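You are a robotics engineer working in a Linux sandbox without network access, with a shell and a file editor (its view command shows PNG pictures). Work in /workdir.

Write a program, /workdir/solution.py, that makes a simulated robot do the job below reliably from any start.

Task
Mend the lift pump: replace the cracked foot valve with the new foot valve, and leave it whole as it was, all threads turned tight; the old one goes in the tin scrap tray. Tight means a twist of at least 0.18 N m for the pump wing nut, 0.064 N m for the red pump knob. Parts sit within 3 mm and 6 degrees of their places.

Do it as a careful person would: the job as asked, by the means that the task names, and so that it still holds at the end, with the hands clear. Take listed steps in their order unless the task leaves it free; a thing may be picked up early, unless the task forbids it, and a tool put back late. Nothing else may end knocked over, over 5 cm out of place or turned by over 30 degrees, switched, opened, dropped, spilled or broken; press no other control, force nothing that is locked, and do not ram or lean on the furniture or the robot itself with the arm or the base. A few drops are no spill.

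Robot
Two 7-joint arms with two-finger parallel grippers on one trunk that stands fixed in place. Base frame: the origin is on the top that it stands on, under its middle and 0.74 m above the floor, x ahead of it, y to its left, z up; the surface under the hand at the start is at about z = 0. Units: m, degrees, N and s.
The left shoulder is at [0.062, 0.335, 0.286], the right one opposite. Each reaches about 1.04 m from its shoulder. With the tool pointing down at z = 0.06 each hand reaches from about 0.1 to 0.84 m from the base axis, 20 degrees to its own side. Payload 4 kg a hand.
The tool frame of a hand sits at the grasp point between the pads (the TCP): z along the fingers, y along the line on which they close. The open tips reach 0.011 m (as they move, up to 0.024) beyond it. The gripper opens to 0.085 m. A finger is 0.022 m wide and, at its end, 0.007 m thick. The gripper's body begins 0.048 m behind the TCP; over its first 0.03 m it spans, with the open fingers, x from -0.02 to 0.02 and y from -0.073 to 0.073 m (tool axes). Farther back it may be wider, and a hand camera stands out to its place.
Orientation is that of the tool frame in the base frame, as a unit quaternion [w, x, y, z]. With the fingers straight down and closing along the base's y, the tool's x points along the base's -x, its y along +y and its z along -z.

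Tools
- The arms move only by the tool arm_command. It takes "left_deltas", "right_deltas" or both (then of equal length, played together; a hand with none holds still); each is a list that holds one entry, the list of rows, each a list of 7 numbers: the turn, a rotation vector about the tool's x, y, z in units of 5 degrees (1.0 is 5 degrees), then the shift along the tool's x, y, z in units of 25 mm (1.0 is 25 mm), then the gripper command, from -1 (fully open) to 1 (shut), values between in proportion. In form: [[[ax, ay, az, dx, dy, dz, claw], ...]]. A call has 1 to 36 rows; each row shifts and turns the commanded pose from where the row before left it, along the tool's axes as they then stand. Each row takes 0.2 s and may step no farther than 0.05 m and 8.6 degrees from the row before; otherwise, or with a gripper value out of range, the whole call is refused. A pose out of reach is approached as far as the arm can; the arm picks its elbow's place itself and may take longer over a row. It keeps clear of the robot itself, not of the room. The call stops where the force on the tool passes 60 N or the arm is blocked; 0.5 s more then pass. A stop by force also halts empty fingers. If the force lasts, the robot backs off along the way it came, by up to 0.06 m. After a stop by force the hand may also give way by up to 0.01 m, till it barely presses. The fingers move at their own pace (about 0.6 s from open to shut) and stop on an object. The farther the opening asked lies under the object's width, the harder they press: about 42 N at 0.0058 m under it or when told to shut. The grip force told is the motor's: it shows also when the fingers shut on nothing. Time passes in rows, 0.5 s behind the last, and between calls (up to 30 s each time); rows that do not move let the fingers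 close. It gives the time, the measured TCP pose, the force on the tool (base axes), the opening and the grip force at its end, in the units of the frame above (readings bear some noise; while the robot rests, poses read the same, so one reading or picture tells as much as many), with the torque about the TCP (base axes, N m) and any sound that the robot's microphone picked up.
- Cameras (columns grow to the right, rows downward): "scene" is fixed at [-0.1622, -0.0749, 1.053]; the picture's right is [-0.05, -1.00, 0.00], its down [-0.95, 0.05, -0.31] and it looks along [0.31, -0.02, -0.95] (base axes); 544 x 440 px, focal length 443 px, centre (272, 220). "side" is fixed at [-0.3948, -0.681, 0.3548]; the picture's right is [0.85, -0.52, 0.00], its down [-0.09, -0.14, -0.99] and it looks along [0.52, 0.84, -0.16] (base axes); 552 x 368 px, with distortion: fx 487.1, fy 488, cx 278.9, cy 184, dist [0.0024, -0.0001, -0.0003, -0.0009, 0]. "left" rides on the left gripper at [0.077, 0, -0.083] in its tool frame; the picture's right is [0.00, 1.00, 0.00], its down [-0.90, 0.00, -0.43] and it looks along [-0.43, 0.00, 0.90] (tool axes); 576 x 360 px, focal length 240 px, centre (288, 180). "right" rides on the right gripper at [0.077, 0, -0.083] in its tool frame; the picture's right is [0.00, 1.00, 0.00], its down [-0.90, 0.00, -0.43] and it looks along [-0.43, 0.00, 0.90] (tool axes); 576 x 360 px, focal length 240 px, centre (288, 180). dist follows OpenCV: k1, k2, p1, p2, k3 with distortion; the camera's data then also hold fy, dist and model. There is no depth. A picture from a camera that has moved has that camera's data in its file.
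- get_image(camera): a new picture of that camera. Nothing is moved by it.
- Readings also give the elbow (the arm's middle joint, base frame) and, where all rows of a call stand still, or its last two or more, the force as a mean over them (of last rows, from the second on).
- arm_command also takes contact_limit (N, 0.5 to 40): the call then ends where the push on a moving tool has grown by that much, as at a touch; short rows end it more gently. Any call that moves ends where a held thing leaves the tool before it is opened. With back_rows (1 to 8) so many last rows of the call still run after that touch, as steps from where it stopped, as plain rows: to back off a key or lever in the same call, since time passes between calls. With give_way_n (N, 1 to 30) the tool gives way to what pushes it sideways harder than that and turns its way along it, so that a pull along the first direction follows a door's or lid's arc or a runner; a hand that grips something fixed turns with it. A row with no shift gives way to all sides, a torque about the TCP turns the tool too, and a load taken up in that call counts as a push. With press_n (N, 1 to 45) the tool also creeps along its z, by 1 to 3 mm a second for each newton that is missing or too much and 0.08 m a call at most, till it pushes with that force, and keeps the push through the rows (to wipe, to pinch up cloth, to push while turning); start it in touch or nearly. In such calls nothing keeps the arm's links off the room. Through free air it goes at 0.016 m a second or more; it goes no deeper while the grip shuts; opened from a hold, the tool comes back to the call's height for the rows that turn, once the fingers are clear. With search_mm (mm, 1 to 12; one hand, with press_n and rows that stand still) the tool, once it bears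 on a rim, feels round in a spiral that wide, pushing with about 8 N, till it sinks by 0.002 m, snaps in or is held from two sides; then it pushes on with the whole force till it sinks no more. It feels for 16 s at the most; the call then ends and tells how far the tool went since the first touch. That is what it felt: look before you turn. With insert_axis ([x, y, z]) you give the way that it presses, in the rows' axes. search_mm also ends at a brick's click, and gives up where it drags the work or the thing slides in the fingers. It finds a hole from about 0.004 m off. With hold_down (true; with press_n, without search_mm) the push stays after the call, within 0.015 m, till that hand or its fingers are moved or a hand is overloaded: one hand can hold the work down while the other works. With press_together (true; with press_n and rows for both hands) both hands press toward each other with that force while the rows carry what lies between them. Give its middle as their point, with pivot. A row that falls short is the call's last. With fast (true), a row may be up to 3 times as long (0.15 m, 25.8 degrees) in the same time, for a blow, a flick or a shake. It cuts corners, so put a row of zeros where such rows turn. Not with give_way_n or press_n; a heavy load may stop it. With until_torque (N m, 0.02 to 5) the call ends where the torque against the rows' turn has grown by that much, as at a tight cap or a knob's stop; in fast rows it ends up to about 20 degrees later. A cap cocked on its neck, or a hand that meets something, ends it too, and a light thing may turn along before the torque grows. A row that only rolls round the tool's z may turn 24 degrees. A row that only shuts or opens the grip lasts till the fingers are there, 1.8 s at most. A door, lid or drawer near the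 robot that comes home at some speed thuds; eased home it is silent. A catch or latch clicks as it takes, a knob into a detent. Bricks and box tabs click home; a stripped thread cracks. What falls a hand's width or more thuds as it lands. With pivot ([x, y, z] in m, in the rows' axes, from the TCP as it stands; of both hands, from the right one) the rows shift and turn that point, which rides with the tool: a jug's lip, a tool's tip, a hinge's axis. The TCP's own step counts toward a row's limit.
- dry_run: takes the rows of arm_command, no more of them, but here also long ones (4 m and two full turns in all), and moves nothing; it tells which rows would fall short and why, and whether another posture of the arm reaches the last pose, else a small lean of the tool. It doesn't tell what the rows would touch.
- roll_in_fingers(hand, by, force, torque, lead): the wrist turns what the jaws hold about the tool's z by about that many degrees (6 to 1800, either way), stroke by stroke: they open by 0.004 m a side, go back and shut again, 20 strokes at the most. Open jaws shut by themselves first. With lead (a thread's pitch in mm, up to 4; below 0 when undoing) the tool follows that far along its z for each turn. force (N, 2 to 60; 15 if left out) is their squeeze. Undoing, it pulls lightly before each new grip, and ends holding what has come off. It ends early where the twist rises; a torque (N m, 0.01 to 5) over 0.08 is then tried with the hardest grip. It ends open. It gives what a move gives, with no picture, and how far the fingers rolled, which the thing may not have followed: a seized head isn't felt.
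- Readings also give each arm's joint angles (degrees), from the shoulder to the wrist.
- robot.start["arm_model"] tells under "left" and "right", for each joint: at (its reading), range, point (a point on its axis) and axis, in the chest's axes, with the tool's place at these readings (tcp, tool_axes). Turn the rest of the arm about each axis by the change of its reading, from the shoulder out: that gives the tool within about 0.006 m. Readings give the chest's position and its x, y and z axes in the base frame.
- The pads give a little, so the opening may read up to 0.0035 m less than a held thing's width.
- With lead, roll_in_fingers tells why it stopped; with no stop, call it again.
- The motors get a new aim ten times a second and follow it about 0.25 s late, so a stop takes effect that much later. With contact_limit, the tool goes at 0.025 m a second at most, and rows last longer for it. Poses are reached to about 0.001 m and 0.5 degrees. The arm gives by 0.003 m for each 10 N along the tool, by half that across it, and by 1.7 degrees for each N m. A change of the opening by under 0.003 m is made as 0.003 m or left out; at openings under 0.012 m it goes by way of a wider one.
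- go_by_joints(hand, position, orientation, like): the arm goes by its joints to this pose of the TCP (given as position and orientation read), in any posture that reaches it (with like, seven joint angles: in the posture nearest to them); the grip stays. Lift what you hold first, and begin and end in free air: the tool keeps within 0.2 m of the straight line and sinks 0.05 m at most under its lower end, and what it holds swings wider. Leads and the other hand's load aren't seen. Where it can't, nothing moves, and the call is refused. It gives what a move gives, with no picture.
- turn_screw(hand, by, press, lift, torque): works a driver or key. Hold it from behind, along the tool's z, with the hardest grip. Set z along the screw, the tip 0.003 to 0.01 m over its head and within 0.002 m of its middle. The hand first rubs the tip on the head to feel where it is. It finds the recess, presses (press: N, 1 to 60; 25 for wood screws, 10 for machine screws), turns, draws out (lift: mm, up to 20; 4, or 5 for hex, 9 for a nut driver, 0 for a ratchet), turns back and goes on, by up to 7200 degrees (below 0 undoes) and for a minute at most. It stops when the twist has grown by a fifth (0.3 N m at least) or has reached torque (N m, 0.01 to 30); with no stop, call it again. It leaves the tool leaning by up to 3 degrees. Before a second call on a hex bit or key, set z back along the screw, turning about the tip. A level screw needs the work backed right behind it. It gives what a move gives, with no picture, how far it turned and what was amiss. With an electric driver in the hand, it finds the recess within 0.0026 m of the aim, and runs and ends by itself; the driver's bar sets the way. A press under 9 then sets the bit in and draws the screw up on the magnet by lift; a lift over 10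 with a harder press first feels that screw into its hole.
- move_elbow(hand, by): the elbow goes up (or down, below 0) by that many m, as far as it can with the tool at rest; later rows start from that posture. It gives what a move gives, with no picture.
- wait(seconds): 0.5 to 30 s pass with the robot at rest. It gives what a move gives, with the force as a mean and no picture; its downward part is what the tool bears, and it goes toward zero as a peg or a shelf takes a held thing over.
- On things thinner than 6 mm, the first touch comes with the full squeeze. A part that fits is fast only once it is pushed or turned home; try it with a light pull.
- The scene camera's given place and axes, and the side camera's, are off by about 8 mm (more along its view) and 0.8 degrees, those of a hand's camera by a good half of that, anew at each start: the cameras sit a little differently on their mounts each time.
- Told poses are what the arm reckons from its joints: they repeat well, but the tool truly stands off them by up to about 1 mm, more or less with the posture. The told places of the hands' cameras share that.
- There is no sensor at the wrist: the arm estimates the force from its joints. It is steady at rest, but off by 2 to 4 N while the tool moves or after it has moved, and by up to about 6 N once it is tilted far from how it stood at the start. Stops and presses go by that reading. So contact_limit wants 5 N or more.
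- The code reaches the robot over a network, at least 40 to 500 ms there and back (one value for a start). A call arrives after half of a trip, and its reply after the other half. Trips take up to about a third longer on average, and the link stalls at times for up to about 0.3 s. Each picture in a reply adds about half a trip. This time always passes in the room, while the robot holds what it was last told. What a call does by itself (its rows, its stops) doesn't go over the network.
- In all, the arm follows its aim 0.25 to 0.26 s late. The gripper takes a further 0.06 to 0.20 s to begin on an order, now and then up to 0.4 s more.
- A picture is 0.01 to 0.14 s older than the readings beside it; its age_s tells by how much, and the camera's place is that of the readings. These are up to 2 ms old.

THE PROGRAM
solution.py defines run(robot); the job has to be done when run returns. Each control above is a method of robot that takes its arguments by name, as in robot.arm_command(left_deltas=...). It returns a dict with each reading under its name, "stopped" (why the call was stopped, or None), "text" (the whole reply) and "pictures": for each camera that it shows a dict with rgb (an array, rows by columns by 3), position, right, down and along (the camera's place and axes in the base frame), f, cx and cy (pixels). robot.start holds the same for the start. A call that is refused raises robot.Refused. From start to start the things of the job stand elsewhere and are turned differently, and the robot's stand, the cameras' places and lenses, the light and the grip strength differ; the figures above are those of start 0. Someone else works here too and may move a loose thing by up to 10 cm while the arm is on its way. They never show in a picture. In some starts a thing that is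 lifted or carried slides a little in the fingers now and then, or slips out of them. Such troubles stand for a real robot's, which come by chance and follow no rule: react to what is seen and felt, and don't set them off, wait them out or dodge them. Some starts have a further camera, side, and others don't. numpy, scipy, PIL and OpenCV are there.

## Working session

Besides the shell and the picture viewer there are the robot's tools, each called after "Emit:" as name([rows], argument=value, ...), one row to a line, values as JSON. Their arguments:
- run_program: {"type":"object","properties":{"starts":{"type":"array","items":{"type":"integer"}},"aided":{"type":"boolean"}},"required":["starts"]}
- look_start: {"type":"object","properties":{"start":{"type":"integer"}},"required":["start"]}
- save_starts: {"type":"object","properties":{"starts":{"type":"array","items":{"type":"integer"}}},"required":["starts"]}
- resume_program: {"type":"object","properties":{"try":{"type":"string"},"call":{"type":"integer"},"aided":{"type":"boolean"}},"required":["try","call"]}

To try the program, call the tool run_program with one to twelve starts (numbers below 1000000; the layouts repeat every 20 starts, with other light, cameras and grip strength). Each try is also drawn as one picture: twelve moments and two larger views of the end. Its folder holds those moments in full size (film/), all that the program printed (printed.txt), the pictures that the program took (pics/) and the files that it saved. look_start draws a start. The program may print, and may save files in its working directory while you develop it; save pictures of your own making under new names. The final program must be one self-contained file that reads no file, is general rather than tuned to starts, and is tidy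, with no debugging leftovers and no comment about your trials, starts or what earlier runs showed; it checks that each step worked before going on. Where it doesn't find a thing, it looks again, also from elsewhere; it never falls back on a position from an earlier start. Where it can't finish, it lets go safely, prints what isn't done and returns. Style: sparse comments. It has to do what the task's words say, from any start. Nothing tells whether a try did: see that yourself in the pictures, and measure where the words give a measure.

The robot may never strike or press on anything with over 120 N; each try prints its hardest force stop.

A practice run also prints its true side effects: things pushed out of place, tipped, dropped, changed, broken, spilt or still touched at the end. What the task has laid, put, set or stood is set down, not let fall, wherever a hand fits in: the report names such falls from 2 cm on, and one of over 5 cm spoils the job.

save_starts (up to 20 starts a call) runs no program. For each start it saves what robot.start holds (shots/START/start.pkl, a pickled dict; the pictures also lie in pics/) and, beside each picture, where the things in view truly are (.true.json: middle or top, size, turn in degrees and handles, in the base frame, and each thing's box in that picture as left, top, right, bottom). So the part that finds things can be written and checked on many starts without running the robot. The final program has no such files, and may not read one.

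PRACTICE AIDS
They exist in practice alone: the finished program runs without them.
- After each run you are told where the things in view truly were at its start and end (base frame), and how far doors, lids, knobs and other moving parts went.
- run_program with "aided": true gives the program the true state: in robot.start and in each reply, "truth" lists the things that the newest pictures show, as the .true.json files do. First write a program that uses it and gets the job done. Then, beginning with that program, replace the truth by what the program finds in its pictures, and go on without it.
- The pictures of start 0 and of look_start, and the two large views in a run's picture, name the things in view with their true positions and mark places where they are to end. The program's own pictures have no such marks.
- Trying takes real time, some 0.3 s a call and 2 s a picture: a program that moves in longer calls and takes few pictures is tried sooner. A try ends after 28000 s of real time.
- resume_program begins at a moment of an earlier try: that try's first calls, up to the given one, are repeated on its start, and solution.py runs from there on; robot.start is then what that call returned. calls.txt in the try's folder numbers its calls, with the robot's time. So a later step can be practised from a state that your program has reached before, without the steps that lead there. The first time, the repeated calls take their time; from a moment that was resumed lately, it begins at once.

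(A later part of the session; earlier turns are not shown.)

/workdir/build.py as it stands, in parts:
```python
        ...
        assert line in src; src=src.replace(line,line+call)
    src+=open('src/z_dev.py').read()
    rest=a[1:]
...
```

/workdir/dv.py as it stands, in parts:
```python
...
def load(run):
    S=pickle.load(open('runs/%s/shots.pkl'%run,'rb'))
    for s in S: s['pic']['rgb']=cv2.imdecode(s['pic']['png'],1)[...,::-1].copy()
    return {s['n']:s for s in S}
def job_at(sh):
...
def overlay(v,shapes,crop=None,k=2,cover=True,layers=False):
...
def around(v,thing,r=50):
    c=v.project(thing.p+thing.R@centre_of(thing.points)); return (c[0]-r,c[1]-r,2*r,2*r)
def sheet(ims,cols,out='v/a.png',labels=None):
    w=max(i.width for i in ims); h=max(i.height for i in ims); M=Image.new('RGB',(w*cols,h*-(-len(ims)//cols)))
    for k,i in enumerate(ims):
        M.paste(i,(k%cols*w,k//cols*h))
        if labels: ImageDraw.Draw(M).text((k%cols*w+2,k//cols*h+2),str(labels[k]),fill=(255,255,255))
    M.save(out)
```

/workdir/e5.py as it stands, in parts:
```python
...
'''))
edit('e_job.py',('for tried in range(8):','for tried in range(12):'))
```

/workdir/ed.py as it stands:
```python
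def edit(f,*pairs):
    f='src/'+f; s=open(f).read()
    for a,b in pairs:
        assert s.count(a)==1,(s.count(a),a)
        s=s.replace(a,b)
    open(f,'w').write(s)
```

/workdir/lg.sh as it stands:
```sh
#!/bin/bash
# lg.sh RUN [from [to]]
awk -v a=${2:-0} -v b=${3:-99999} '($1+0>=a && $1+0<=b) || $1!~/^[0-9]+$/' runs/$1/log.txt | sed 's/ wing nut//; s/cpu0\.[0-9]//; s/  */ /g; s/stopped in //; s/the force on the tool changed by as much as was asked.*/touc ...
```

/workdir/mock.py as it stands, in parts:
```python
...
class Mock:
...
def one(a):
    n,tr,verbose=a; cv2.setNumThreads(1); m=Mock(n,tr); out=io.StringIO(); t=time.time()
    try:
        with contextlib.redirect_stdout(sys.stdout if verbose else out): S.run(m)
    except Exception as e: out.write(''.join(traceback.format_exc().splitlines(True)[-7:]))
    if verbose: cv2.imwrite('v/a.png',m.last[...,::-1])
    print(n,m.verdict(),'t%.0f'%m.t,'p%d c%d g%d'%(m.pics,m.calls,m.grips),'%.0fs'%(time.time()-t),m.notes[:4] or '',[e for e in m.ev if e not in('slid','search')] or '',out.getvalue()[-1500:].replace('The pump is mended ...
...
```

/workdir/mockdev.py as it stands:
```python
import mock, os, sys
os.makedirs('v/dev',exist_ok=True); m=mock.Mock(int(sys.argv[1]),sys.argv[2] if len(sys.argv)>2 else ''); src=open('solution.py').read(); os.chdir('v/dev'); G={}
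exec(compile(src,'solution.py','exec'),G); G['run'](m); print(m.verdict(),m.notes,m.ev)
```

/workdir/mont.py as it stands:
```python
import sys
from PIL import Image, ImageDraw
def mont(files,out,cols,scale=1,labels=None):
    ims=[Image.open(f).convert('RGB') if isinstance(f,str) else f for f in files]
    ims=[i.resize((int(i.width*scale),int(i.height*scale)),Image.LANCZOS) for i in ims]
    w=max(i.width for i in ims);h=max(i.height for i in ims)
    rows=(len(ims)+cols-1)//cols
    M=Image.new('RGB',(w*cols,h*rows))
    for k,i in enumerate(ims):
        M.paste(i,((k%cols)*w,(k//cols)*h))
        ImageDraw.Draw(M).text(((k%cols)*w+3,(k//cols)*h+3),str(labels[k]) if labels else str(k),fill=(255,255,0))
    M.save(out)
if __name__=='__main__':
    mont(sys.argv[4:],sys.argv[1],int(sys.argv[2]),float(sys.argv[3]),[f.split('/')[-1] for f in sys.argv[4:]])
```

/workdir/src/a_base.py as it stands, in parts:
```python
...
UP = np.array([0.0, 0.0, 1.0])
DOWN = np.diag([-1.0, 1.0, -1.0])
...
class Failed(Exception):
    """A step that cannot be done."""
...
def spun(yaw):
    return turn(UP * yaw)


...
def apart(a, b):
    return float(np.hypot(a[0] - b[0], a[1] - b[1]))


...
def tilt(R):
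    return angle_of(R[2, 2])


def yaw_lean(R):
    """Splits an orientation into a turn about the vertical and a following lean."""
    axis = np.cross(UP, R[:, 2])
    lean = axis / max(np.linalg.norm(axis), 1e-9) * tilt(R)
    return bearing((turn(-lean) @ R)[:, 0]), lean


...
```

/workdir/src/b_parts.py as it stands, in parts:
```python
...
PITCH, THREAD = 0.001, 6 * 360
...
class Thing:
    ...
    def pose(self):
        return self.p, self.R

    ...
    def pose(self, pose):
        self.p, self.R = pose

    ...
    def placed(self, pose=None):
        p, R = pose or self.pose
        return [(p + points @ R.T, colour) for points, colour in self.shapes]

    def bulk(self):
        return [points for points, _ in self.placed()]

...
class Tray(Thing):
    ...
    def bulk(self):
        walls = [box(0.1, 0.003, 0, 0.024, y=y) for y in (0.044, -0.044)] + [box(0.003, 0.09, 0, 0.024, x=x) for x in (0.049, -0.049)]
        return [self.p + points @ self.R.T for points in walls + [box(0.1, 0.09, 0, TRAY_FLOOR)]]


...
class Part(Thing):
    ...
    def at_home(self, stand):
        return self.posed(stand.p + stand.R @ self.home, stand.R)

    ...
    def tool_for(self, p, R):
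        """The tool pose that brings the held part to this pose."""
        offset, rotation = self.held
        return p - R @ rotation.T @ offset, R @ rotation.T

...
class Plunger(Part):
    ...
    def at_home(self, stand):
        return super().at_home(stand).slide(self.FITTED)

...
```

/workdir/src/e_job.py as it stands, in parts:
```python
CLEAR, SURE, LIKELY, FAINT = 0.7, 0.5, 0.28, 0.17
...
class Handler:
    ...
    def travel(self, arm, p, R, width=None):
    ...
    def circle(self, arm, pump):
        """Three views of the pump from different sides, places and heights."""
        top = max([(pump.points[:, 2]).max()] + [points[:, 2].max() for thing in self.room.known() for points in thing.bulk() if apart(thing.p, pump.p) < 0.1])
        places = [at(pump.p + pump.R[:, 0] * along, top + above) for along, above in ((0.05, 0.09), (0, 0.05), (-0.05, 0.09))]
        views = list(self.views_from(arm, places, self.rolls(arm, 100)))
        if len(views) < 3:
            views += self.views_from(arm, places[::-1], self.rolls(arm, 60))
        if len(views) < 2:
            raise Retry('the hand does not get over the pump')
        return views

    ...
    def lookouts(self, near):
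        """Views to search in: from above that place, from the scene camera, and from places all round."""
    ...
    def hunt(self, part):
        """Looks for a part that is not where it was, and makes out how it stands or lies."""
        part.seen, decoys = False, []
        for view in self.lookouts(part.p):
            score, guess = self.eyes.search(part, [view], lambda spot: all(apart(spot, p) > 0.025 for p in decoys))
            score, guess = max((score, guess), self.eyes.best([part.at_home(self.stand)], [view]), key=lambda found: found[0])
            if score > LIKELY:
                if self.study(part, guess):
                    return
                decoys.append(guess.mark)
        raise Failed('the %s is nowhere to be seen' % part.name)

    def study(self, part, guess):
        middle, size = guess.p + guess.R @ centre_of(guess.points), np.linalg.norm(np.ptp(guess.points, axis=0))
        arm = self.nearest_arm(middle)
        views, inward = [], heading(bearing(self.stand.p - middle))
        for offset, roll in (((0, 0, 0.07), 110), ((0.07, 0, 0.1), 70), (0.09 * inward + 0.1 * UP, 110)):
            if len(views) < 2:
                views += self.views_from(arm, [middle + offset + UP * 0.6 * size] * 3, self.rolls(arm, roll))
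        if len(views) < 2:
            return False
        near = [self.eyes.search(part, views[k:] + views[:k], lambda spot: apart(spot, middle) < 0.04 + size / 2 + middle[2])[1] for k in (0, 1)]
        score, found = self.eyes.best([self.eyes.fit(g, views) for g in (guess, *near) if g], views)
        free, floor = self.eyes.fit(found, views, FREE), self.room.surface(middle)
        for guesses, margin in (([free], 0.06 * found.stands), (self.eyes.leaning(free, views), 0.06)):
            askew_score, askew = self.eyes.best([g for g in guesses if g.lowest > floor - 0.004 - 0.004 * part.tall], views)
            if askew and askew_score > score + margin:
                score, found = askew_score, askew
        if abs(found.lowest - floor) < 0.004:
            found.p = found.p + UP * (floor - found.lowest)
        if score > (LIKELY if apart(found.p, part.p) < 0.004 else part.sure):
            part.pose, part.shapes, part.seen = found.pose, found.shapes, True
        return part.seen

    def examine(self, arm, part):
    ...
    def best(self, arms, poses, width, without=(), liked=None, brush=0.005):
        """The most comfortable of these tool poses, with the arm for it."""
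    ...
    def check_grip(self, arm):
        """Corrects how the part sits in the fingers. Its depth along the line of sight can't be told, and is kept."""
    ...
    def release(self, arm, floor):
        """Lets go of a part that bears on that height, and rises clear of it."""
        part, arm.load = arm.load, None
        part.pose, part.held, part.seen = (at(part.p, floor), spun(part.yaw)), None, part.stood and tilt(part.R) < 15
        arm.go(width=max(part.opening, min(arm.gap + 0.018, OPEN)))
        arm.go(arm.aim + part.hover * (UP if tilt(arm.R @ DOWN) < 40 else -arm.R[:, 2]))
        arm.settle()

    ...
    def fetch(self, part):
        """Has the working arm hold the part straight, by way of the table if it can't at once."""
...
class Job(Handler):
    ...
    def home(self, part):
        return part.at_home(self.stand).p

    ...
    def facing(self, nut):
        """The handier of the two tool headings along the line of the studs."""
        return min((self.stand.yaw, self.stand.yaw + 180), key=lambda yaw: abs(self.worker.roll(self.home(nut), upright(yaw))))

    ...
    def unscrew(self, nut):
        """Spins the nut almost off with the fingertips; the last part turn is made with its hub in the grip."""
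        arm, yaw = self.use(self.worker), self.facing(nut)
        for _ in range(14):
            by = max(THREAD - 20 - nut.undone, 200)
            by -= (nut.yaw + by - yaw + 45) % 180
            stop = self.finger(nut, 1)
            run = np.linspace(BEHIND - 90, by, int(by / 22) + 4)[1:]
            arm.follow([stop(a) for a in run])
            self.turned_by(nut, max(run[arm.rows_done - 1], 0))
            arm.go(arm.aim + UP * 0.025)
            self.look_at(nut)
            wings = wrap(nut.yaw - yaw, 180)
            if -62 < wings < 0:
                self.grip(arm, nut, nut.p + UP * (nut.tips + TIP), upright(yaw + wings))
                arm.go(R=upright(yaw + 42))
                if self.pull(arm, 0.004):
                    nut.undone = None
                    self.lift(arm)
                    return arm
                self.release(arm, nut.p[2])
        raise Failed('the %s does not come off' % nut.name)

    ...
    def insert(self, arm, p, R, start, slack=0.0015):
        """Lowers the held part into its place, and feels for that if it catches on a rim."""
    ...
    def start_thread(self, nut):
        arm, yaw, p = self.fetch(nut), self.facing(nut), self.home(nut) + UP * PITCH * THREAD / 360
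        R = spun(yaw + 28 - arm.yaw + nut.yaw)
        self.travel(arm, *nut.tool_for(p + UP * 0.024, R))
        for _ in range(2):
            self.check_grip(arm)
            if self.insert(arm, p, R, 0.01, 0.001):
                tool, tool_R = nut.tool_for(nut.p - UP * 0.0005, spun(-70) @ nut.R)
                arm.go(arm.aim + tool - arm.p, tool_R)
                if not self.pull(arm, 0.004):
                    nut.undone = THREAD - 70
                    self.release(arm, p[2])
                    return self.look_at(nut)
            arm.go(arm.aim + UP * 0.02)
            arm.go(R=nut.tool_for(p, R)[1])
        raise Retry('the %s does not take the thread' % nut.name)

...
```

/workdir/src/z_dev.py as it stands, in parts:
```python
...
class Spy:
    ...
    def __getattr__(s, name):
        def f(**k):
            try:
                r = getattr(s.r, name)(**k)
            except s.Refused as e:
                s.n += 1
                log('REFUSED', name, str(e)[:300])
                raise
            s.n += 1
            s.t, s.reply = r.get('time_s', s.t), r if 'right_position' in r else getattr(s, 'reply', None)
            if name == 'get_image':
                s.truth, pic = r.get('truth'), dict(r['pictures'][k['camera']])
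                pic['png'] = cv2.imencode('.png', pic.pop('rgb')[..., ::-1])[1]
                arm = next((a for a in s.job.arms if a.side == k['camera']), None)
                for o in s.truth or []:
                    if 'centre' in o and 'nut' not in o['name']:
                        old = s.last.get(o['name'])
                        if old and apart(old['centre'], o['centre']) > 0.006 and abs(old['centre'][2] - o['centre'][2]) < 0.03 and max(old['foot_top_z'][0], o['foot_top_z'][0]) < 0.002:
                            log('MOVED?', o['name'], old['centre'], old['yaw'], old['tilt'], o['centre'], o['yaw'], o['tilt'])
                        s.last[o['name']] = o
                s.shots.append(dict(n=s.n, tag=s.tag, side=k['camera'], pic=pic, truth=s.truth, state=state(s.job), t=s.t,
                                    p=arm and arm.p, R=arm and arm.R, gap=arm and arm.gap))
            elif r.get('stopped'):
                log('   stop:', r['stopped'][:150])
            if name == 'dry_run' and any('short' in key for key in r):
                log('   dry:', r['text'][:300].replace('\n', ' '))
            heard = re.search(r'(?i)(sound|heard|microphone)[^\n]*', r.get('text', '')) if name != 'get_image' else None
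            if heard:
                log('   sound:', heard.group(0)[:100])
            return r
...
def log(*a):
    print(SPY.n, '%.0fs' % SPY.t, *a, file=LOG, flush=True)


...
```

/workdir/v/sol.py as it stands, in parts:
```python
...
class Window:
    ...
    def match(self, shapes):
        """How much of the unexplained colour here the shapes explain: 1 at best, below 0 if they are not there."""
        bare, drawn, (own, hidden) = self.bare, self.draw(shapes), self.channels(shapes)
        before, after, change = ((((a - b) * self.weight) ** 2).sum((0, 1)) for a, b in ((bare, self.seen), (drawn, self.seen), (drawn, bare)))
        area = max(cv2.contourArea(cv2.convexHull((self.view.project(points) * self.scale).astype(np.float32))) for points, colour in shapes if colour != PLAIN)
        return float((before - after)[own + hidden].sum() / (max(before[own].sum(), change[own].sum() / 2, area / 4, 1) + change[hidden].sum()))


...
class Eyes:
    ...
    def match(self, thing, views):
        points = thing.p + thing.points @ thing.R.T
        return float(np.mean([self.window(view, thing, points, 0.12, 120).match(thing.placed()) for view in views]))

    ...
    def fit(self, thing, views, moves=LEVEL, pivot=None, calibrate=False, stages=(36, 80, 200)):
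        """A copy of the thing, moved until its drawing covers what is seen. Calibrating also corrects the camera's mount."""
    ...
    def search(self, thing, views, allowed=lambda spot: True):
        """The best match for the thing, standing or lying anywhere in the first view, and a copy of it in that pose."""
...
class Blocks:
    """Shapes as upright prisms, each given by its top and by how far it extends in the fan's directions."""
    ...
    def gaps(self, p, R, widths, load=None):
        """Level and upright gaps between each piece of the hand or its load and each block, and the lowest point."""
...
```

```bash
cd /workdir && export OMP_NUM_THREADS=1 OPENBLAS_NUM_THREADS=1 && cat > t63.py <<'EOF'
from dv import *
S=load('058_start18'); ns=[n for n in S if 173<n<=182]; print(ns)
job,_=job_at(S[ns[0]]); views=[job_at(S[n])[1] for n in ns]
for v in views: v.mount=job.eyes.mounts['right']
sc,f=job.eyes.search(job.new,views,lambda s:apart(s,(.363,.063))<.06); f=job.eyes.fit(f,views); print(sc,job.eyes.match(f,views),f.p,f.yaw,tilt(f.R))
print([(n.p,n.yaw) for n in job.nuts])
sheet([overlay(v,f.placed()+job.nuts[1].placed(),around(v,f,60),3) for v in views],3)
EOF
python3 t63.py
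```

```text
[176, 179, 182]
0.4462400496006012 0.49610938628514606 [0.38039394 0.06084416 0.016586  ] -99.10473543333454 112.0
[(array([3.30654797e-01, 5.40387111e-02, 1.73472348e-18]), -152.36787634341334), (array([ 3.30304780e-01, -2.02160772e-02,  1.73472348e-18]), -138.05347084580325)]
```

View /workdir/v/a.png

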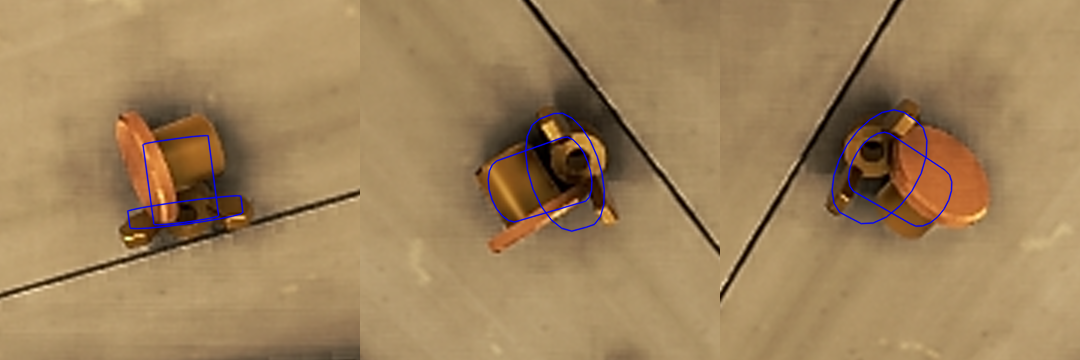

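```bash
cd /workdir && export OMP_NUM_THREADS=1 OPENBLAS_NUM_THREADS=1 && cat > /tmp/e.py <<'EOF'
import sys; sys.path.insert(0,'/workdir')
from ed import edit
edit('e_job.py',
 ('''        """Looks for a part that is not where it was, and makes out how it stands or lies."""
        part.seen, decoys = False, []
        for view in self.lookouts(part.p):
            score, guess = self.eyes.search(part, [view], lambda spot: all(apart(spot, p) > 0.025 for p in decoys))
            score, guess = max((score, guess), self.eyes.best([part.at_home(self.stand)], [view]), key=lambda found: found[0])
            if score > LIKELY:
                if self.study(part, guess):
                    return
                decoys.append(guess.mark)
        raise Failed('the %s is nowhere to be seen' % part.name)

    def study(self, part, guess):
''','''        """Looks for a part that is not where it was. One that lies against another matches less well, and is settled for last."""
        part.seen, studied = False, []
        for view in self.lookouts(part.p):
            score, guess = self.eyes.search(part, [view], lambda spot: all(apart(spot, p) > 0.025 for *_, p in studied))
            score, guess = max((score, guess), self.eyes.best([part.at_home(self.stand)], [view]), key=lambda found: found[0])
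            if score > LIKELY:
                score, found = self.study(part, guess)
                if score > (LIKELY if apart(found.p, part.p) < 0.004 else part.sure):
                    break
                studied.append((score, found, guess.mark))
        else:
            score, found, _ = max(studied, key=lambda found: found[0], default=(0, None, None))
            if score < 0.8 * part.sure:
                raise Failed('the %s is nowhere to be seen' % part.name)
        part.pose, part.shapes, part.seen = found.pose, found.shapes, True

    def study(self, part, guess):
        """Makes out from close by how the part stands or lies; returns the match and a copy of it in that pose."""
'''),
 ('''        if len(views) < 2:
            return False
        near =''','''        if len(views) < 2:
            return 0, guess
        near ='''),
 ('''        if score > (LIKELY if apart(found.p, part.p) < 0.004 else part.sure):
            part.pose, part.shapes, part.seen = found.pose, found.shapes, True
        return part.seen
''','''        return score, found
'''),
 ("            if -62 < wings < 0:\n","            if -56 < wings < 0:\n"),
 ('''        arm, yaw, p = self.fetch(nut), self.facing(nut), self.home(nut) + UP * PITCH * THREAD / 360
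        R = spun(yaw + 28 - arm.yaw + nut.yaw)
        self.travel(arm, *nut.tool_for(p + UP * 0.024, R))
        for _ in range(2):
            self.check_grip(arm)
            if self.insert(arm, p, R, 0.01, 0.001):
''','''        """Sets the nut on its stud and turns it on as far as the hand can without brushing the knob."""
        arm, yaw, p = self.fetch(nut), self.facing(nut) + 28, self.home(nut) + UP * PITCH * THREAD / 360
        self.travel(arm, *nut.tool_for(p + UP * 0.024, spun(yaw - arm.yaw + nut.yaw)))
        for _ in range(2):
            self.check_grip(arm)
            R = spun(yaw - arm.yaw + nut.yaw)
            if self.insert(arm, p, R, 0.01, 0.001):
'''))
edit('z_dev.py',("""            if heard:
""","""            for line in re.findall(r'[^\\n]*(?:leant|leans on|struck)[^\\n]*', r.get('text', '')):
                log('   LEANT:', line[:100])
            press = re.search(r'hardest press[^\\n]*', r.get('text', ''))
            if press and press.group(0) != s.last.get('press'):
                s.last['press'] = press.group(0)
                log('   LEANT:', press.group(0))
            if heard:
"""))
EOF
python3 /tmp/e.py && python3 build.py final && grep -n "study" mock.py mockdev.py | head; grep -l -E "blocked" runs/0{36,40,41,44,46}_*/printed.txt; python3 build.py resume 058_start18 6:170
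```

```text
runs/040_start228/printed.txt
runs/044_start246/printed.txtTraceback (most recent call last):
  File "/workdir/build.py", line 12, in <module>
    if ':' in a[2]: n=int(a[2].split(':')[1]); blob=next(q['state'] for q in pickle.load(open('runs/%s/shots.pkl'%a[1],'rb')) if q['n']==n)
                                                    ~~~~^^^^^^^^^^^^^^^^^^^^^^^^^^^^^^^^^^^^^^^^^^^^^^^^^^^^^^^^^^^^^^^^^^^^^^^^^^^^^^^^^^^
StopIteration
```

```bash
cd /workdir && export OMP_NUM_THREADS=1 OPENBLAS_NUM_THREADS=1 && python3 - <<'EOF'
import pickle
S=pickle.load(open('runs/058_start18/shots.pkl','rb')); print([(s['n'],s['tag']) for s in S if 160<=s['n']<=183])
EOF
python3 build.py resume 058_start18 6:173; cat runs/044_start246/printed.txt runs/040_start228/printed.txt | cut -c1-220
```

```text
[(160, 'examine new valve'), (173, 'hunt new valve'), (176, 'study new valve'), (179, 'study new valve'), (182, 'study new valve')]
resume at call 173
Trying again: the cracked valve slipped out
Trying again: the way was blocked: stopped in row 11 (right hand): the force on the tool passed its limit at 60 N (the readings are from after the stop); the commanded pose is now the measured one
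Trying again: the fingers missed the cracked valve
Trying again: the way was blocked: stopped in row 28 (right hand): the force on the tool passed its limit at 60 N (the readings are from after the stop); the commanded pose is now the measured one
Trying again: the way was blocked: stopped in row 29 (right hand): the force on the tool passed its limit at 60 N (the readings are from after the stop); the commanded pose is now the measured one
Trying again: the fingers missed the cracked valve
Trying again: the fingers missed the cracked valve
Trying again: the fingers missed the cracked valve
Stopped, as it went wrong too often. Not done: put the cracked valve in the tray; put in the new valve; put in the barrel; put on the plunger and cover; tighten the first wing nut; tighten the second wing nut; take the h
Trying again: the fingers missed the cracked valve
Trying again: the cracked valve is never where it seemed
Trying again: the cracked valve is never where it seemed
Trying again: the cracked valve is never where it seemed
Trying again: the fingers missed the cracked valve
Trying again: the way was blocked: stopped in row 12 (right hand): the force on the tool passed its limit at 60 N (the readings are from after the stop); the commanded pose is now the measured one
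Trying again: the fingers missed the cracked valve
Trying again: the cracked valve is never where it seemed
Stopped, as it went wrong too often. Not done: put the cracked valve in the tray; put in the new valve; put in the barrel; put on the plunger and cover; tighten the first wing nut; tighten the second wing nut; take the h
```

Emit:
resume_program(try="058_start18", call=173, aided=true)

```text
start 18: the program ran to its end; ended at 1033 s after 420 calls; force stops 0; side effects: none; picture: runs/060_start18/film.png
truly, at the start (base frame, m): new foot valve middle [0.277, -0.169, 0.011], turned -117.0 degrees; pump barrel middle [0.19, 0.055, 0.075], turned -90.0 degrees; pump plunger middle [0.21, 0.055, 0.119], turned -90.0 degrees; white rod guide middle [0.21, 0.055, 0.123], turned -90.0 degrees; pump cover middle [0.21, 0.055, 0.142], turned -90.0 degrees; pump wing nut middle [0.21, 0.111, 0.153], turned -90.0 degrees; pump wing nut middle [0.21, -0.001, 0.153], turned -90.0 degrees; red pump knob middle [0.21, 0.055, 0.195], turned -90.0 degrees; tin scrap tray top [0.252, 0.253, 0.004], turned -104.0 degrees; leaflet middle [0.541, 0.072, 0.133], turned -102.0 degrees; tin scrap tray middle [0.252, 0.253, 0.012], turned -104.0 degrees
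truly, at the end (base frame, m): new foot valve middle [0.21, 0.056, 0.041], turned -148.0 degrees; pump barrel middle [0.191, 0.055, 0.075], turned -91.0 degrees; pump plunger middle [0.21, 0.056, 0.119], turned -90.0 degrees; white rod guide middle [0.21, 0.056, 0.123], turned -90.0 degrees; pump cover middle [0.21, 0.056, 0.142], turned -90.0 degrees; pump wing nut middle [0.21, 0.111, 0.153], turned -87.0 degrees; pump wing nut middle [0.21, -0.001, 0.153], turned -48.0 degrees; red pump knob middle [0.21, 0.056, 0.195], turned -90.0 degrees; cracked foot valve middle [0.255, 0.257, 0.015], turned -105.0 degrees; tin scrap tray top [0.252, 0.253, 0.004], turned -104.0 degrees
The pump is mended.
```

```bash
cd /workdir && W=190 ./lg.sh 060_start18 | grep -vE "match" | sed 's/cpu.*//' | awk 'NR<32 || /LEANT|felt|push_wing|spin_down|step/' | tail -90
```

```text
173 0s == step 6 seat new valve
185 318s study new valve [208.8 55.2 145.2] y16 t0 ERR [-154.3 -7.8 144.2] dy37.8 (true y-22 t112) | r g85.1 F[1 0 0] 
223 384s study new valve [208.8 55.2 145.2] y16 t0 ERR [-154.3 -7.8 144.2] dy37.8 (true y-22 t112) | l g85.1 F[1 0 0] 
235 404s study new valve [208.8 55.2 145.2] y16 t0 ERR [-154.3 -7.8 144.2] dy37.8 (true y-22 t112) | l g85.1 F[0 1 0] 
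256 443s study new valve [208.8 55.2 145.2] y16 t0 ERR [-154.3 -7.8 144.2] dy37.8 (true y-22 t112) | l g85.1 F[ 0 1 -1] 
259 448s hunt new valve [381.1 60.9 16.2] y-81 t99 ERR [ 7.4 -0.3 2.5] dy-58.6 (true y-22 t112) | l g85.1 F[ 0 -1 0] 
266 467s examine 0.0 new valve [381.1 60.9 16.2] y-81 t99 ERR [ 7.4 -0.3 2.5] dy-58.6 (true y-22 t112) | r g45.1 F[-1 -1 2] 
278 482s study new valve [381.1 60.9 16.2] y-81 t99 ERR [ 7.4 -0.3 2.5] dy-58.6 (true y-22 t112) | r g85.1 F[1 0 1] 
324 569s study new valve [381.1 60.9 16.2] y-81 t99 ERR [ 7.4 -0.3 2.5] dy-58.6 (true y-22 t112) | l g85.1 F[ 0 -1 -1] 
324 569s hunt new valve [370.8 61.8 0. ] y-64 t0 ERR [ 7.8 -1.2 -1. ] dy-41.8 (true y-22 t112) | l g85.1 F[ 0 -1 -1] 
331 587s examine 1.0 new valve [370.7 60.9 0. ] y-64 t0 ERR [ 7.7 -2.1 -1. ] dy-41.8 (true y-22 t112) | r g45.1 F[0 0 0] 
334 593s grip new valve [370.7 60.9 0. ] y-64 t0 ERR [ 7.7 -2.1 -1. ] dy-41.8 (true y-22 t112) | r g31.5 F[-1 1 1] 
335 594s pull 1.0 new valve [370.6 61. 7.5] y-64 t0 ERR [ 7.6 -2. 6.5] dy-41.9 (true y-22 t112) | r g31.5 F[0 1 0] 
339 598s check_grip new valve [330.9 130.1 30.1] y-105 t0 ERR [ 9. -4.9 -0.9] dy-31.8 (true y-73 t112) | r g31.5 F[1 0 1] 
341 601s stop: row 1 (right): touch
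341 601s lower -0.0002 new valve [ 3.303e+02 1.294e+02 -2.000e-01] y-105 t0 ERR [ 8.4 -5.6 -31.2] dy-31.8 (true y-73 t112) | r g31.5 F[ 0 -2 0] 
343 603s release new valve [330.3 129.4 0. ] y-105 t0 ERR [ 8.3 -5.6 -31. ] dy-31.8 (true y-73 t112) | r g49.7 F[0 0 1] 
356 621s study new valve [330.3 129.4 0. ] y-105 t0 ERR [ 10.3 -10.6 -1. ] dy-32.8 (true y-72 t112) | r g85.1 F[1 0 0] 
356 621s hunt new valve [310.4 137. 16.2] y120 t107 ERR [0.4 0.4 0.9] dy11.6 (true y-72 t112) | r g85.1 F[1 0 0] 
359 629s examine 1.0 new valve [310. 137.4 16.2] y117 t107 ERR [0.1 0.3 0.9] dy9.1 (true y-72 t112) | r g45.1 F[-1 0 2] 
362 634s grip new valve [310. 137.4 16.2] y117 t107 ERR [0.1 0.3 0.9] dy9.1 (true y-72 t112) | r g17.8 F[ 0 -2 1] 
363 635s pull 1.0 new valve [309.6 137.3 24.3] y117 t107 ERR [-0.3 0.2 9. ] dy8.8 (true y-72 t112) | r g17.8 F[ 0 0 -1] 
370 646s check_grip new valve [373.4 27.7 54.1] y41 t18 ERR [-0.9 0.8 0.6] dy11.0 (true y-150 t22) | r g17.8 F[-1 -2 1] 
372 650s stop: row 1 (right): touch
372 650s lower 0.0019 new valve [372.9 27.4 6.6] y41 t17 ERR [ -1.4 0.6 -46.9] dy11.0 (true y-150 t22) | r g17.8 F[-1 -1 2] 
375 654s release new valve [372.9 27.4 0. ] y41 t0 ERR [ -3.1 3.4 -53. ] dy11.0 (true y-150 t22) | r g44.8 F[-3 0 1] 
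390 676s study new valve [372.9 27.4 0. ] y41 t0 ERR [-1.1 0.4 0. ] dy11.0 (true y-150 t0) | r g84.7 F[ 1 -1 0] 
390 676s hunt new valve [374.3 26.5 0. ] y-106 t0 ERR [ 0.3 -0.5 0. ] dy43.7 (true y-150 t0) | r g84.7 F[ 1 -1 0] 
390 676s stand_up new valve [374.3 26.5 0. ] y-106 t0 ERR [ 0.3 -0.5 0. ] dy43.7 (true y-150 t0) | r g84.7 F[ 1 -1 0] 
393 681s examine 1.0 new valve [374.9 26. 0. ] y-106 t0 ERR [ 0.9 -1. 0. ] dy43.7 (true y-150 t0) | r g44.8 F[ 0 0 -1] 
396 687s grip new valve [374.9 26. 0. ] y-106 t0 ERR [ 0.9 -1. 0. ] dy43.7 (true y-150 t0) | r g17.8 F[ 0 -1 0] 
406 697s == step 7 seat barrel
422 723s == step 8 close
449 766s == step 9 fasten first
529 911s spin_down 1.0 first [210.6 -1.1 142. ] y-36 t0 ERR [ 0.6 -0.1 0. ] dy1.4 (true y-37 t0) | r g85.1 F[ 1 -2 0] 
533 921s felt push -0.4 way 5.1 lag [-0.1 -0.1 -0.5] F[ 0.3 -0.4 1.1] twist -0.06 tips [21.8 19.9 8.5] 
534 922s felt push 5.4 way 6.7 lag [ 0.4 3.3 -0.6] F[ 2.1 5.4 -1.2] twist 0.04 tips [22.3 18.5 8.4] 
535 924s felt push 15.3 way 7.2 lag [ 0.6 7.8 -0.5] F[ 0.5 15.3 -4.4] twist 0.14 tips [22.6 18.2 8.5] 
536 925s felt push 20.5 way 8.9 lag [ 1.1 10.7 -0.3] F[ 2. 20.5 -5.3] twist 0.26 tips [23.1 16.8 8.7] 
537 926s felt push 24.3 way 9.8 lag [ 1.3 12.6 -0.3] F[ 3.9 24.3 -6.9] twist 0.32 tips [23.3 15.9 8.7] 
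538 927s felt push 26.2 way 10.3 lag [ 1.4 13.7 -0.3] F[ 2.9 26.2 -8.4] twist 0.39 tips [23.4 15.4 8.7] 
541 931s push_wing 1.0 first [209.8 -2.1 142. ] y-38 t0 ERR [-0.2 -1.1 0. ] dy10.4 (true y-48 t0) | r g33.9 F[0 0 1] 
541 931s == step 10 fasten second
577 1010s spin_down 1.0 second [209.8 110.7 142. ] y-72 t0 ERR [-0.2 -0.3 0. ] dy-2.3 (true y-70 t0) | r g33.9 F[ 1 -1 0] 
581 1015s felt push 3.5 way 4.5 lag [-0. 0.5 0.4] F[0.5 3.5 2. ] twist 0.12 tips [22. 20.5 9.4] 
582 1016s felt push 9.1 way 4.6 lag [-0. 5.4 0.5] F[-0.9 9.1 2. ] twist 0.22 tips [22. 20.5 9.5] 
583 1018s felt push 14.5 way 5.1 lag [0.4 9.9 0.6] F[-0.5 14.5 2.8] twist 0.35 tips [22.4 20.2 9.6] 
584 1019s felt push 19.3 way 6.6 lag [ 0.9 13.2 0.6] F[-0.8 19.3 3.4] twist 0.39 tips [22.9 18.8 9.6] 
585 1020s felt push 22.5 way 8.1 lag [ 1. 14.9 0.5] F[-1. 22.5 5.3] twist 0.45 tips [23. 17.3 9.5] 
586 1021s felt push 24.1 way 8.6 lag [ 1.5 16.6 0.6] F[-1.3 24.1 5.8] twist 0.46 tips [23.5 16.9 9.6] 
587 1022s felt push 25.6 way 9.1 lag [ 1.6 17.7 0.6] F[-1. 25.6 6. ] twist 0.47 tips [23.6 16.4 9.6] 
588 1023s felt push 27.1 way 9.7 lag [ 1.6 18.6 0.5] F[-0.8 27.1 6.2] twist 0.47 tips [23.5 15.8 9.5] 
591 1027s push_wing 1.0 second [209.7 110.5 142. ] y-90 t0 ERR [-0.3 -0.5 0. ] dy-2.9 (true y-87 t0) | r g33.9 F[0 0 1] 
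591 1027s == step 11 <lambda>
```

```bash
cd /workdir && export OMP_NUM_THREADS=1 OPENBLAS_NUM_THREADS=1 && python3 build.py final && tail -22 mock.py | cut -c1-220; (timeout 560 python3 mock.py "range(0,20,2)" d > /tmp/m1.txt 2>&1 & timeout 560 python3 mock.py "range(1,20,2)" m > /tmp/m2.txt 2>&1; wait); cat /tmp/m1.txt /tmp/m2.txt | cut -c1-220
```

```text
                        T=S.turn([0,s.rng.normal(0,3),0]); c=np.array([0,0,.017]); h.held=c+T@(h.held[0]-c)+[s.rng.normal(0,.002),0,s.rng.uniform(0,.003)],T@h.held[1]; s.ev.append('slid')
                    if s.fuse is not None:
                        s.fuse-=1
                        if s.fuse<0:
                            s.fuse=None; a['hold']=None; a['gap']=0; h.p=s.free(h,.06); w=h.ways(); w=w[s.rng.integers(1,3) if 'B' in s.trouble else s.rng.integers(len(w))]; h.shapes=w.shapes; s.rest(h,S.spun(s.rng.unifo
                            return s.rep('stopped in row %d: the held thing left the tool'%(i+1))
        return s.rep()
    def verdict(s):
        bad=[o.name for o in s.O[:4]+[s.O[5]] if np.linalg.norm(o.p-o.at_home(s.stand).p)>.003 and not(o.name in('n1','n2') and abs(S.apart(o.p,s.stand.p)-.056)<.003)]
        bad+=[o.name+' loose' for o in s.O[:2] if o.undone is None or o.undone>-8]+(['old'] if S.apart(s.O[4].p,s.tray.p)>.035 else [])
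        return 'OK' if not bad else str(bad)
def one(a):
    n,tr,verbose=a; cv2.setNumThreads(1); m=Mock(n,tr); out=io.StringIO(); t=time.time()
    try:
        with contextlib.redirect_stdout(sys.stdout if verbose else out): S.run(m)
    except Exception as e: out.write(''.join(traceback.format_exc().splitlines(True)[-7:]))
    if verbose: cv2.imwrite('v/a.png',m.last[...,::-1])
    print(n,m.verdict(),'t%.0f'%m.t,'p%d c%d g%d'%(m.pics,m.calls,m.grips),'%.0fs'%(time.time()-t),m.notes[:4] or '',[e for e in m.ev if e not in('slid','search')] or '',out.getvalue()[-1500:].replace('The pump is mended
if __name__=='__main__':
    from multiprocessing import Pool
    ns=list(eval(sys.argv[1])); tr=sys.argv[2] if len(sys.argv)>2 else ''
    with Pool(2) as P: P.map(one,[(n,tr,len(ns)==1) for n in ns],1)
2 OK t462 p44 c244 g11 28s  ['drop old 112'] the cracked valve slipped out | 
0 OK t520 p51 c272 g11 37s  ['drop n1 89'] the first wing nut slipped out | 
6 OK t555 p60 c309 g14 42s  ['drop new 180'] the new valve slipped out | 
4 OK t498 p52 c271 g12 51s  ['drop plunger 89'] the plunger slipped out | 
8 OK t539 p57 c292 g13 34s ['hit r barrel t279'] ['drop new 112'] the new valve slipped out | 
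10 OK t448 p45 c246 g11 41s  ['drop barrel 0'] the barrel slipped out | 
12 OK t490 p52 c271 g12 31s  ['drop plunger 89'] the plunger slipped out | 
14 OK t550 p60 c305 g14 24s  ['drop n2 117'] the second wing nut slipped out | 
16 OK t483 p48 c259 g12 12s  ['drop n1 0'] the first wing nut slipped out | 
18 OK t497 p51 c271 g12 14s  ['drop n2 117'] the second wing nut slipped out | 
1 OK t431 p40 c226 g10 24s   
3 OK t459 p48 c249 g11 31s  ['moved n2[ 0.07 -0.17  0.  ]'] 
5 OK t461 p48 c249 g11 30s  ['moved n2[0.2  0.13 0.  ]'] 
7 OK t443 p45 c236 g10 28s  ['moved n2[-0.   -0.12  0.  ]'] 
9 OK t444 p43 c239 g11 24s  ['moved leaflet[0.14 0.24 0.  ]'] 
11 OK t454 p43 c239 g11 23s  ['moved leaflet[0.05 0.2  0.  ]'] 
15 OK t453 p43 c239 g11 22s  ['moved leaflet[0.01 0.24 0.  ]'] 
13 OK t487 p51 c262 g12 27s  ['moved n1[-0.05  0.1   0.  ]'] 
17 OK t452 p45 c236 g10 26s  ['moved n2[0.01 0.16 0.  ]'] 
19 OK t449 p45 c236 g10 26s  ['moved n2[0.1  0.17 0.  ]'] 
```

```bash
cd /workdir && export OMP_NUM_THREADS=1 OPENBLAS_NUM_THREADS=1 && sed -n 39,50p mock.py | cut -c1-330; cat > t64.py <<'EOF'
import mock, traceback, numpy as np, sys
S=mock.S
_n=mock.Mock.note
def note(s,t):
    if 'hit' in t and not any(n.startswith(t) for n in s.notes):
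        print(t,s.t,[f.name for f in traceback.extract_stack()[-12:]]); a=s.A['right']; print(a['p'],S.yaw_lean(a['R']@S.DOWN),a['gap'],[(o.name,np.round(o.p,3),round(S.tilt(o.R))) for o in s.O])
    _n(s,t)
mock.Mock.note=note
mock.one((int(sys.argv[1]),sys.argv[2],False))
EOF
python3 t64.py 8 d
```

```text
    def hit(s,k):
        a=s.A[k]; tip=a['p']+a['R'][:,2]*.024
        for t in [s.stand,s.tray,s.leaf,*s.O,None]:
            if t is not None and (t is a['hold'] or (isinstance(t,S.Part) and S.apart(t.p+t.R[:,2]*t.waist,tip)<.035) or (t is s.stand and S.apart(t.p,tip)<.1) or (t is s.O[2] and S.apart(t.p,tip)<.1)): continue
            B=S.Blocks(t.bulk() if t else S.BODY); lv,ab,_=B.gaps(a['p'],a['R'],[a['gap']],a['hold'])
            if np.maximum(lv,ab).min()<-.006 and not(t is s.tray and a['hold'] is s.O[4]): s.note('hit %s %s'%(k[0],t.name if t else 'body'))
    def go_by_joints(s,hand,position,orientation,like):
        w,x,y,z=orientation; a=s.A[hand]; a.update(p=np.array(position),R=Rot.from_quat([x,y,z,w]).as_matrix()); s.t+=3.5; s.reach(hand); s.hit(hand)
        if a['hold']: a['hold'].pose=a['hold'].pose_in(a['p'],a['R'])
        return s.rep()
    def wait(s,seconds): s.t+=seconds; return s.rep()
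    def dry_run(s,**k): s.calls+=1; return {}
8 OK t539 p57 c292 g13 16s ['hit r barrel t279'] ['drop new 112'] the new valve slipped out | hit r barrel 279.3401695149802 ['run', 'attempt', 'seat', 'fetch', 'park', 'stand_up', 'release', 'go', 'follow', 'arm_command', 'hit', 'note'] | [ 0.50127606 -0.1231483   0.05285776] (120.00502332553486, array([-56.29687981, -32.47696136,   0.        ])) 0.04499999999999999 [('n1', array([0.38 , 0.155, 0.   ]), 0), ('n2', array([0.38, 0.08, 0.  ]), 0), ('plunger', array([ 0.26 , -0.055,  0.   ]), 0), ('barrel', array([ 0.395, -0.085,  0.   ]), 0), ('old', array([0.276, 0.394, 0.004]), 0
```

```bash
cd /workdir && export OMP_NUM_THREADS=1 OPENBLAS_NUM_THREADS=1 && cat > /tmp/e.py <<'EOF'
import sys; sys.path.insert(0,'/workdir')
from ed import edit
edit('e_job.py',
 ('''        """Lets go of a part that bears on that height, and rises clear of it."""
''','''        """Lets go of a part that bears on that height, and rises clear of it. A leaning hand backs out from under the spout."""
'''),
 ("(UP if tilt(arm.R @ DOWN) < 40 else -arm.R[:, 2]))","(-arm.R[:, 2] if isinstance(part, Barrel) and tilt(arm.R @ DOWN) > 40 else UP))"))
EOF
python3 /tmp/e.py && python3 build.py final; (timeout 560 python3 mock.py "range(20,40)" d > /tmp/m1.txt 2>&1 ; wait); cat /tmp/m1.txt | cut -c1-220
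```

```text
20 OK t460 p45 c246 g11 12s  ['drop n2 0'] the second wing nut slipped out | 
21 OK t459 p45 c246 g11 12s  ['drop new 0'] the new valve slipped out | 
23 OK t525 p57 c292 g13 16s  ['drop n1 117'] the first wing nut slipped out | 
22 OK t572 p62 c306 g13 26s ['reach right t342'] ['drop plunger 89'] the plunger slipped out | 
24 OK t501 p52 c271 g12 15s  ['drop barrel 89'] the barrel slipped out | 
25 OK t511 p51 c273 g12 12s  ['drop new 0'] the new valve slipped out | 
26 OK t546 p59 c292 g13 20s ['hit r n1 t193'] ['drop barrel 89'] the barrel slipped out | 
27 OK t536 p59 c296 g13 20s  ['drop barrel 180'] the barrel slipped out | 
28 OK t453 p43 c239 g11 9s   
29 OK t511 p51 c273 g12 13s  ['drop new 0'] the new valve slipped out | 
30 OK t482 p52 c271 g12 22s ['hit r pump t163'] ['drop plunger 42'] the plunger slipped out | 
31 OK t591 p60 c312 g13 17s ['hit l body t250'] ['drop new 180'] the new valve slipped out | 
33 OK t481 p48 c259 g12 12s  ['drop n2 0'] the second wing nut slipped out | 
32 OK t523 p55 c284 g13 20s  ['drop plunger 89'] the plunger slipped out | 
34 OK t444 p43 c239 g11 10s   
35 OK t562 p57 c298 g13 15s ['hit r leaflet t285'] ['drop old 180'] the cracked valve slipped out | 
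36 OK t516 p54 c284 g13 14s  ['drop new 112'] the new valve slipped out | 
37 OK t504 p52 c271 g12 15s  ['drop barrel 89'] the barrel slipped out | 
38 OK t499 p51 c271 g12 14s  ['drop n2 117'] the second wing nut slipped out | 
39 OK t456 p45 c246 g11 11s  ['drop old 0'] the cracked valve slipped out | 
```

```bash
cd /workdir && export OMP_NUM_THREADS=1 OPENBLAS_NUM_THREADS=1 && (timeout 560 python3 mock.py "range(40,60)" B > /tmp/m1.txt 2>&1 ; wait); cat /tmp/m1.txt | cut -c1-220
```

```text
41 OK t487 p49 c258 g11 15s  ['drop barrel 89'] the barrel slipped out | 
40 OK t512 p56 c279 g12 19s  ['drop barrel 89'] the barrel slipped out | 
42 OK t483 p49 c258 g11 15s  ['drop barrel 89'] the barrel slipped out | 
43 OK t490 p52 c271 g12 15s  ['drop barrel 89'] the barrel slipped out | 
44 OK t485 p49 c258 g11 15s ['hit r plunger t186'] ['drop barrel 89'] the barrel slipped out | 
45 OK t593 p62 c314 g13 19s  ['drop barrel 89'] the barrel slipped out | 
46 OK t449 p43 c239 g11 9s   
48 OK t503 p52 c271 g12 14s  ['drop barrel 89'] the barrel slipped out | 
47 OK t478 p49 c258 g11 15s ['hit l old t189'] ['drop barrel 89'] the barrel slipped out | 
50 OK t473 p49 c258 g11 19s  ['drop barrel 89'] the barrel slipped out | 
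51 ['n1', 'n2', 'plunger', 'barrel', 'new', 'n1 loose', 'n2 loose', 'old'] t250 p28 c125 g4 8s  ['drop barrel 89'] the barrel slipped out | Stopped, as the barrel is nowhere to be seen. 
49 OK t576 p62 c306 g13 28s ['hit r pump t189'] ['drop barrel 89'] the barrel slipped out | 
52 OK t497 p52 c271 g12 19s  ['drop barrel 89'] the barrel slipped out | 
53 OK t582 p62 c306 g13 25s  ['drop barrel 89'] the barrel slipped out | 
54 OK t494 p52 c271 g12 20s  ['drop barrel 89'] the barrel slipped out | 
55 OK t551 p55 c285 g12 23s  ['drop barrel 89'] the barrel slipped out | 
56 OK t504 p52 c271 g12 20s  ['drop barrel 89'] the barrel slipped out | 
57 OK t487 p49 c258 g11 20s  ['drop barrel 89'] the barrel slipped out | 
58 OK t514 p52 c272 g11 20s  ['drop barrel 89'] the barrel slipped out | 
59 OK t483 p50 c259 g11 18s  ['drop barrel 89'] the barrel slipped out | 
```

```bash
cd /workdir && export OMP_NUM_THREADS=1 OPENBLAS_NUM_THREADS=1 && cat > t64.py <<'EOF'
import mock, traceback, numpy as np, sys
S=mock.S
np.set_printoptions(precision=3,suppress=True)
_n=mock.Mock.note
def note(s,t):
    if ('hit' in t or 'reach' in t) and not any(n.startswith(t) for n in s.notes):
        a=s.A['right' if t.split()[1][0]=='r' else 'left']; x=''
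        th={'pump':s.stand,'leaflet':s.leaf,'body':None,**{o.name:o for o in s.O}}.get(t.split()[-1],0)
        if th!=0:
            B=S.Blocks(th.bulk() if th else S.BODY); lv,ab,_=B.gaps(a['p'],a['R'],[a['gap']],a['hold']); G=np.maximum(lv,ab); i=G.min(1).argmin(); x='ball %d g%.0f top %.3f at %s'%(i,G.min()*1000,B.top[G[i].argmin()],th and th.p)
        print(t,round(s.t),[f.name for f in traceback.extract_stack()[-11:-3]],a['p'],np.round(S.yaw_lean(a['R']@S.DOWN)[0]),round(S.tilt(a['R']@S.DOWN)),a['gap'],x,file=sys.stderr)
    _n(s,t)
mock.Mock.note=note
from multiprocessing import Pool
with Pool(2) as P: P.map(mock.one,[(int(a[:-1]),a[-1],False) for a in sys.argv[1:]],1)
EOF
python3 t64.py 26d 30d 31d 35d 44B 47B 49B 22d 2>&1 | cut -c1-260; python3 mock.py "[51]" B | tail -5 | cut -c1-300
```

```text
hit r n1 193 ['run', 'run', 'attempt', 'take_off', 'take', 'pull', 'go', 'follow'] [0.281 0.071 0.045] 33.0 0 0.049 ball 23 g-7 top 0.021 at [0.33  0.055 0.   ]
hit r pump 163 ['run', 'run', 'attempt', 'take_off', 'take', 'pull', 'go', 'follow'] [ 0.418 -0.037  0.147] 60.0 0 0.038 ball 20 g-7 top 0.015 at [0.355 0.09  0.   ]
26 OK t546 p59 c292 g13 30s ['hit r n1 t193'] ['drop barrel 89'] the barrel slipped out | 
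30 OK t482 p52 c271 g12 31s ['hit r pump t163'] ['drop plunger 42'] the plunger slipped out | 
hit l body 250 ['run', 'run', 'attempt', 'seat', 'fetch', 'take', 'travel', 'follow'] [ 0.24  -0.296  0.1  ] 118.0 14 0.04499999999999999 ball 0 g-7 top 0.750 at None
hit r leaflet 285 ['run', 'run', 'attempt', 'scrap', 'take', 'grip', 'go', 'follow'] [0.414 0.034 0.03 ] -135.0 0 0.04499999999999999 ball 9 g-9 top 0.033 at [0.554 0.13  0.   ]
35 OK t562 p57 c298 g13 21s ['hit r leaflet t285'] ['drop old 180'] the cracked valve slipped out | 
31 OK t591 p60 c312 g13 23s ['hit l body t250'] ['drop new 180'] the new valve slipped out | 
hit r plunger 186 ['run', 'run', 'attempt', 'take_off', 'take', 'pull', 'go', 'follow'] [0.392 0.023 0.044] -118.0 25 0.049 ball 23 g-6 top 0.049 at [ 0.365 -0.09   0.   ]
hit l old 189 ['run', 'run', 'attempt', 'take_off', 'take', 'pull', 'go', 'follow'] [0.47  0.136 0.074] -71.0 25 0.049 ball 23 g-15 top 0.034 at [0.455 0.09  0.03 ]
44 OK t485 p49 c258 g11 20s ['hit r plunger t186'] ['drop barrel 89'] the barrel slipped out | 
47 OK t478 p49 c258 g11 23s ['hit l old t189'] ['drop barrel 89'] the barrel slipped out | 
hit r pump 189 ['run', 'run', 'attempt', 'take_off', 'take', 'pull', 'go', 'follow'] [ 0.275 -0.102  0.044] -38.0 25 0.049 ball 23 g-38 top 0.015 at [0.21  0.005 0.   ]
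49 OK t576 p62 c306 g13 28s ['hit r pump t189'] ['drop barrel 89'] the barrel slipped out | 
reach right 342 ['run', 'attempt', 'close', 'fetch', 'take', 'lift', 'go', 'follow'] [0.409 0.204 0.181] -135.0 12 0.038 
22 OK t572 p62 c306 g13 33s ['reach right t342'] ['drop plunger 89'] the plunger slipped out | 
Trying again: the barrel slipped out
Stopped, as the barrel is nowhere to be seen. Not done: take off the barrel; put the cracked valve in the tray; put in the new valve; put in the barrel; put on the plunger and cover; tighten the first wing nut; tighten the second wing nut; take the hand away.
51 ['n1', 'n2', 'plunger', 'barrel', 'new', 'n1 loose', 'n2 loose', 'old'] t250 p28 c125 g4 9s  ['drop barrel 89'] 
```

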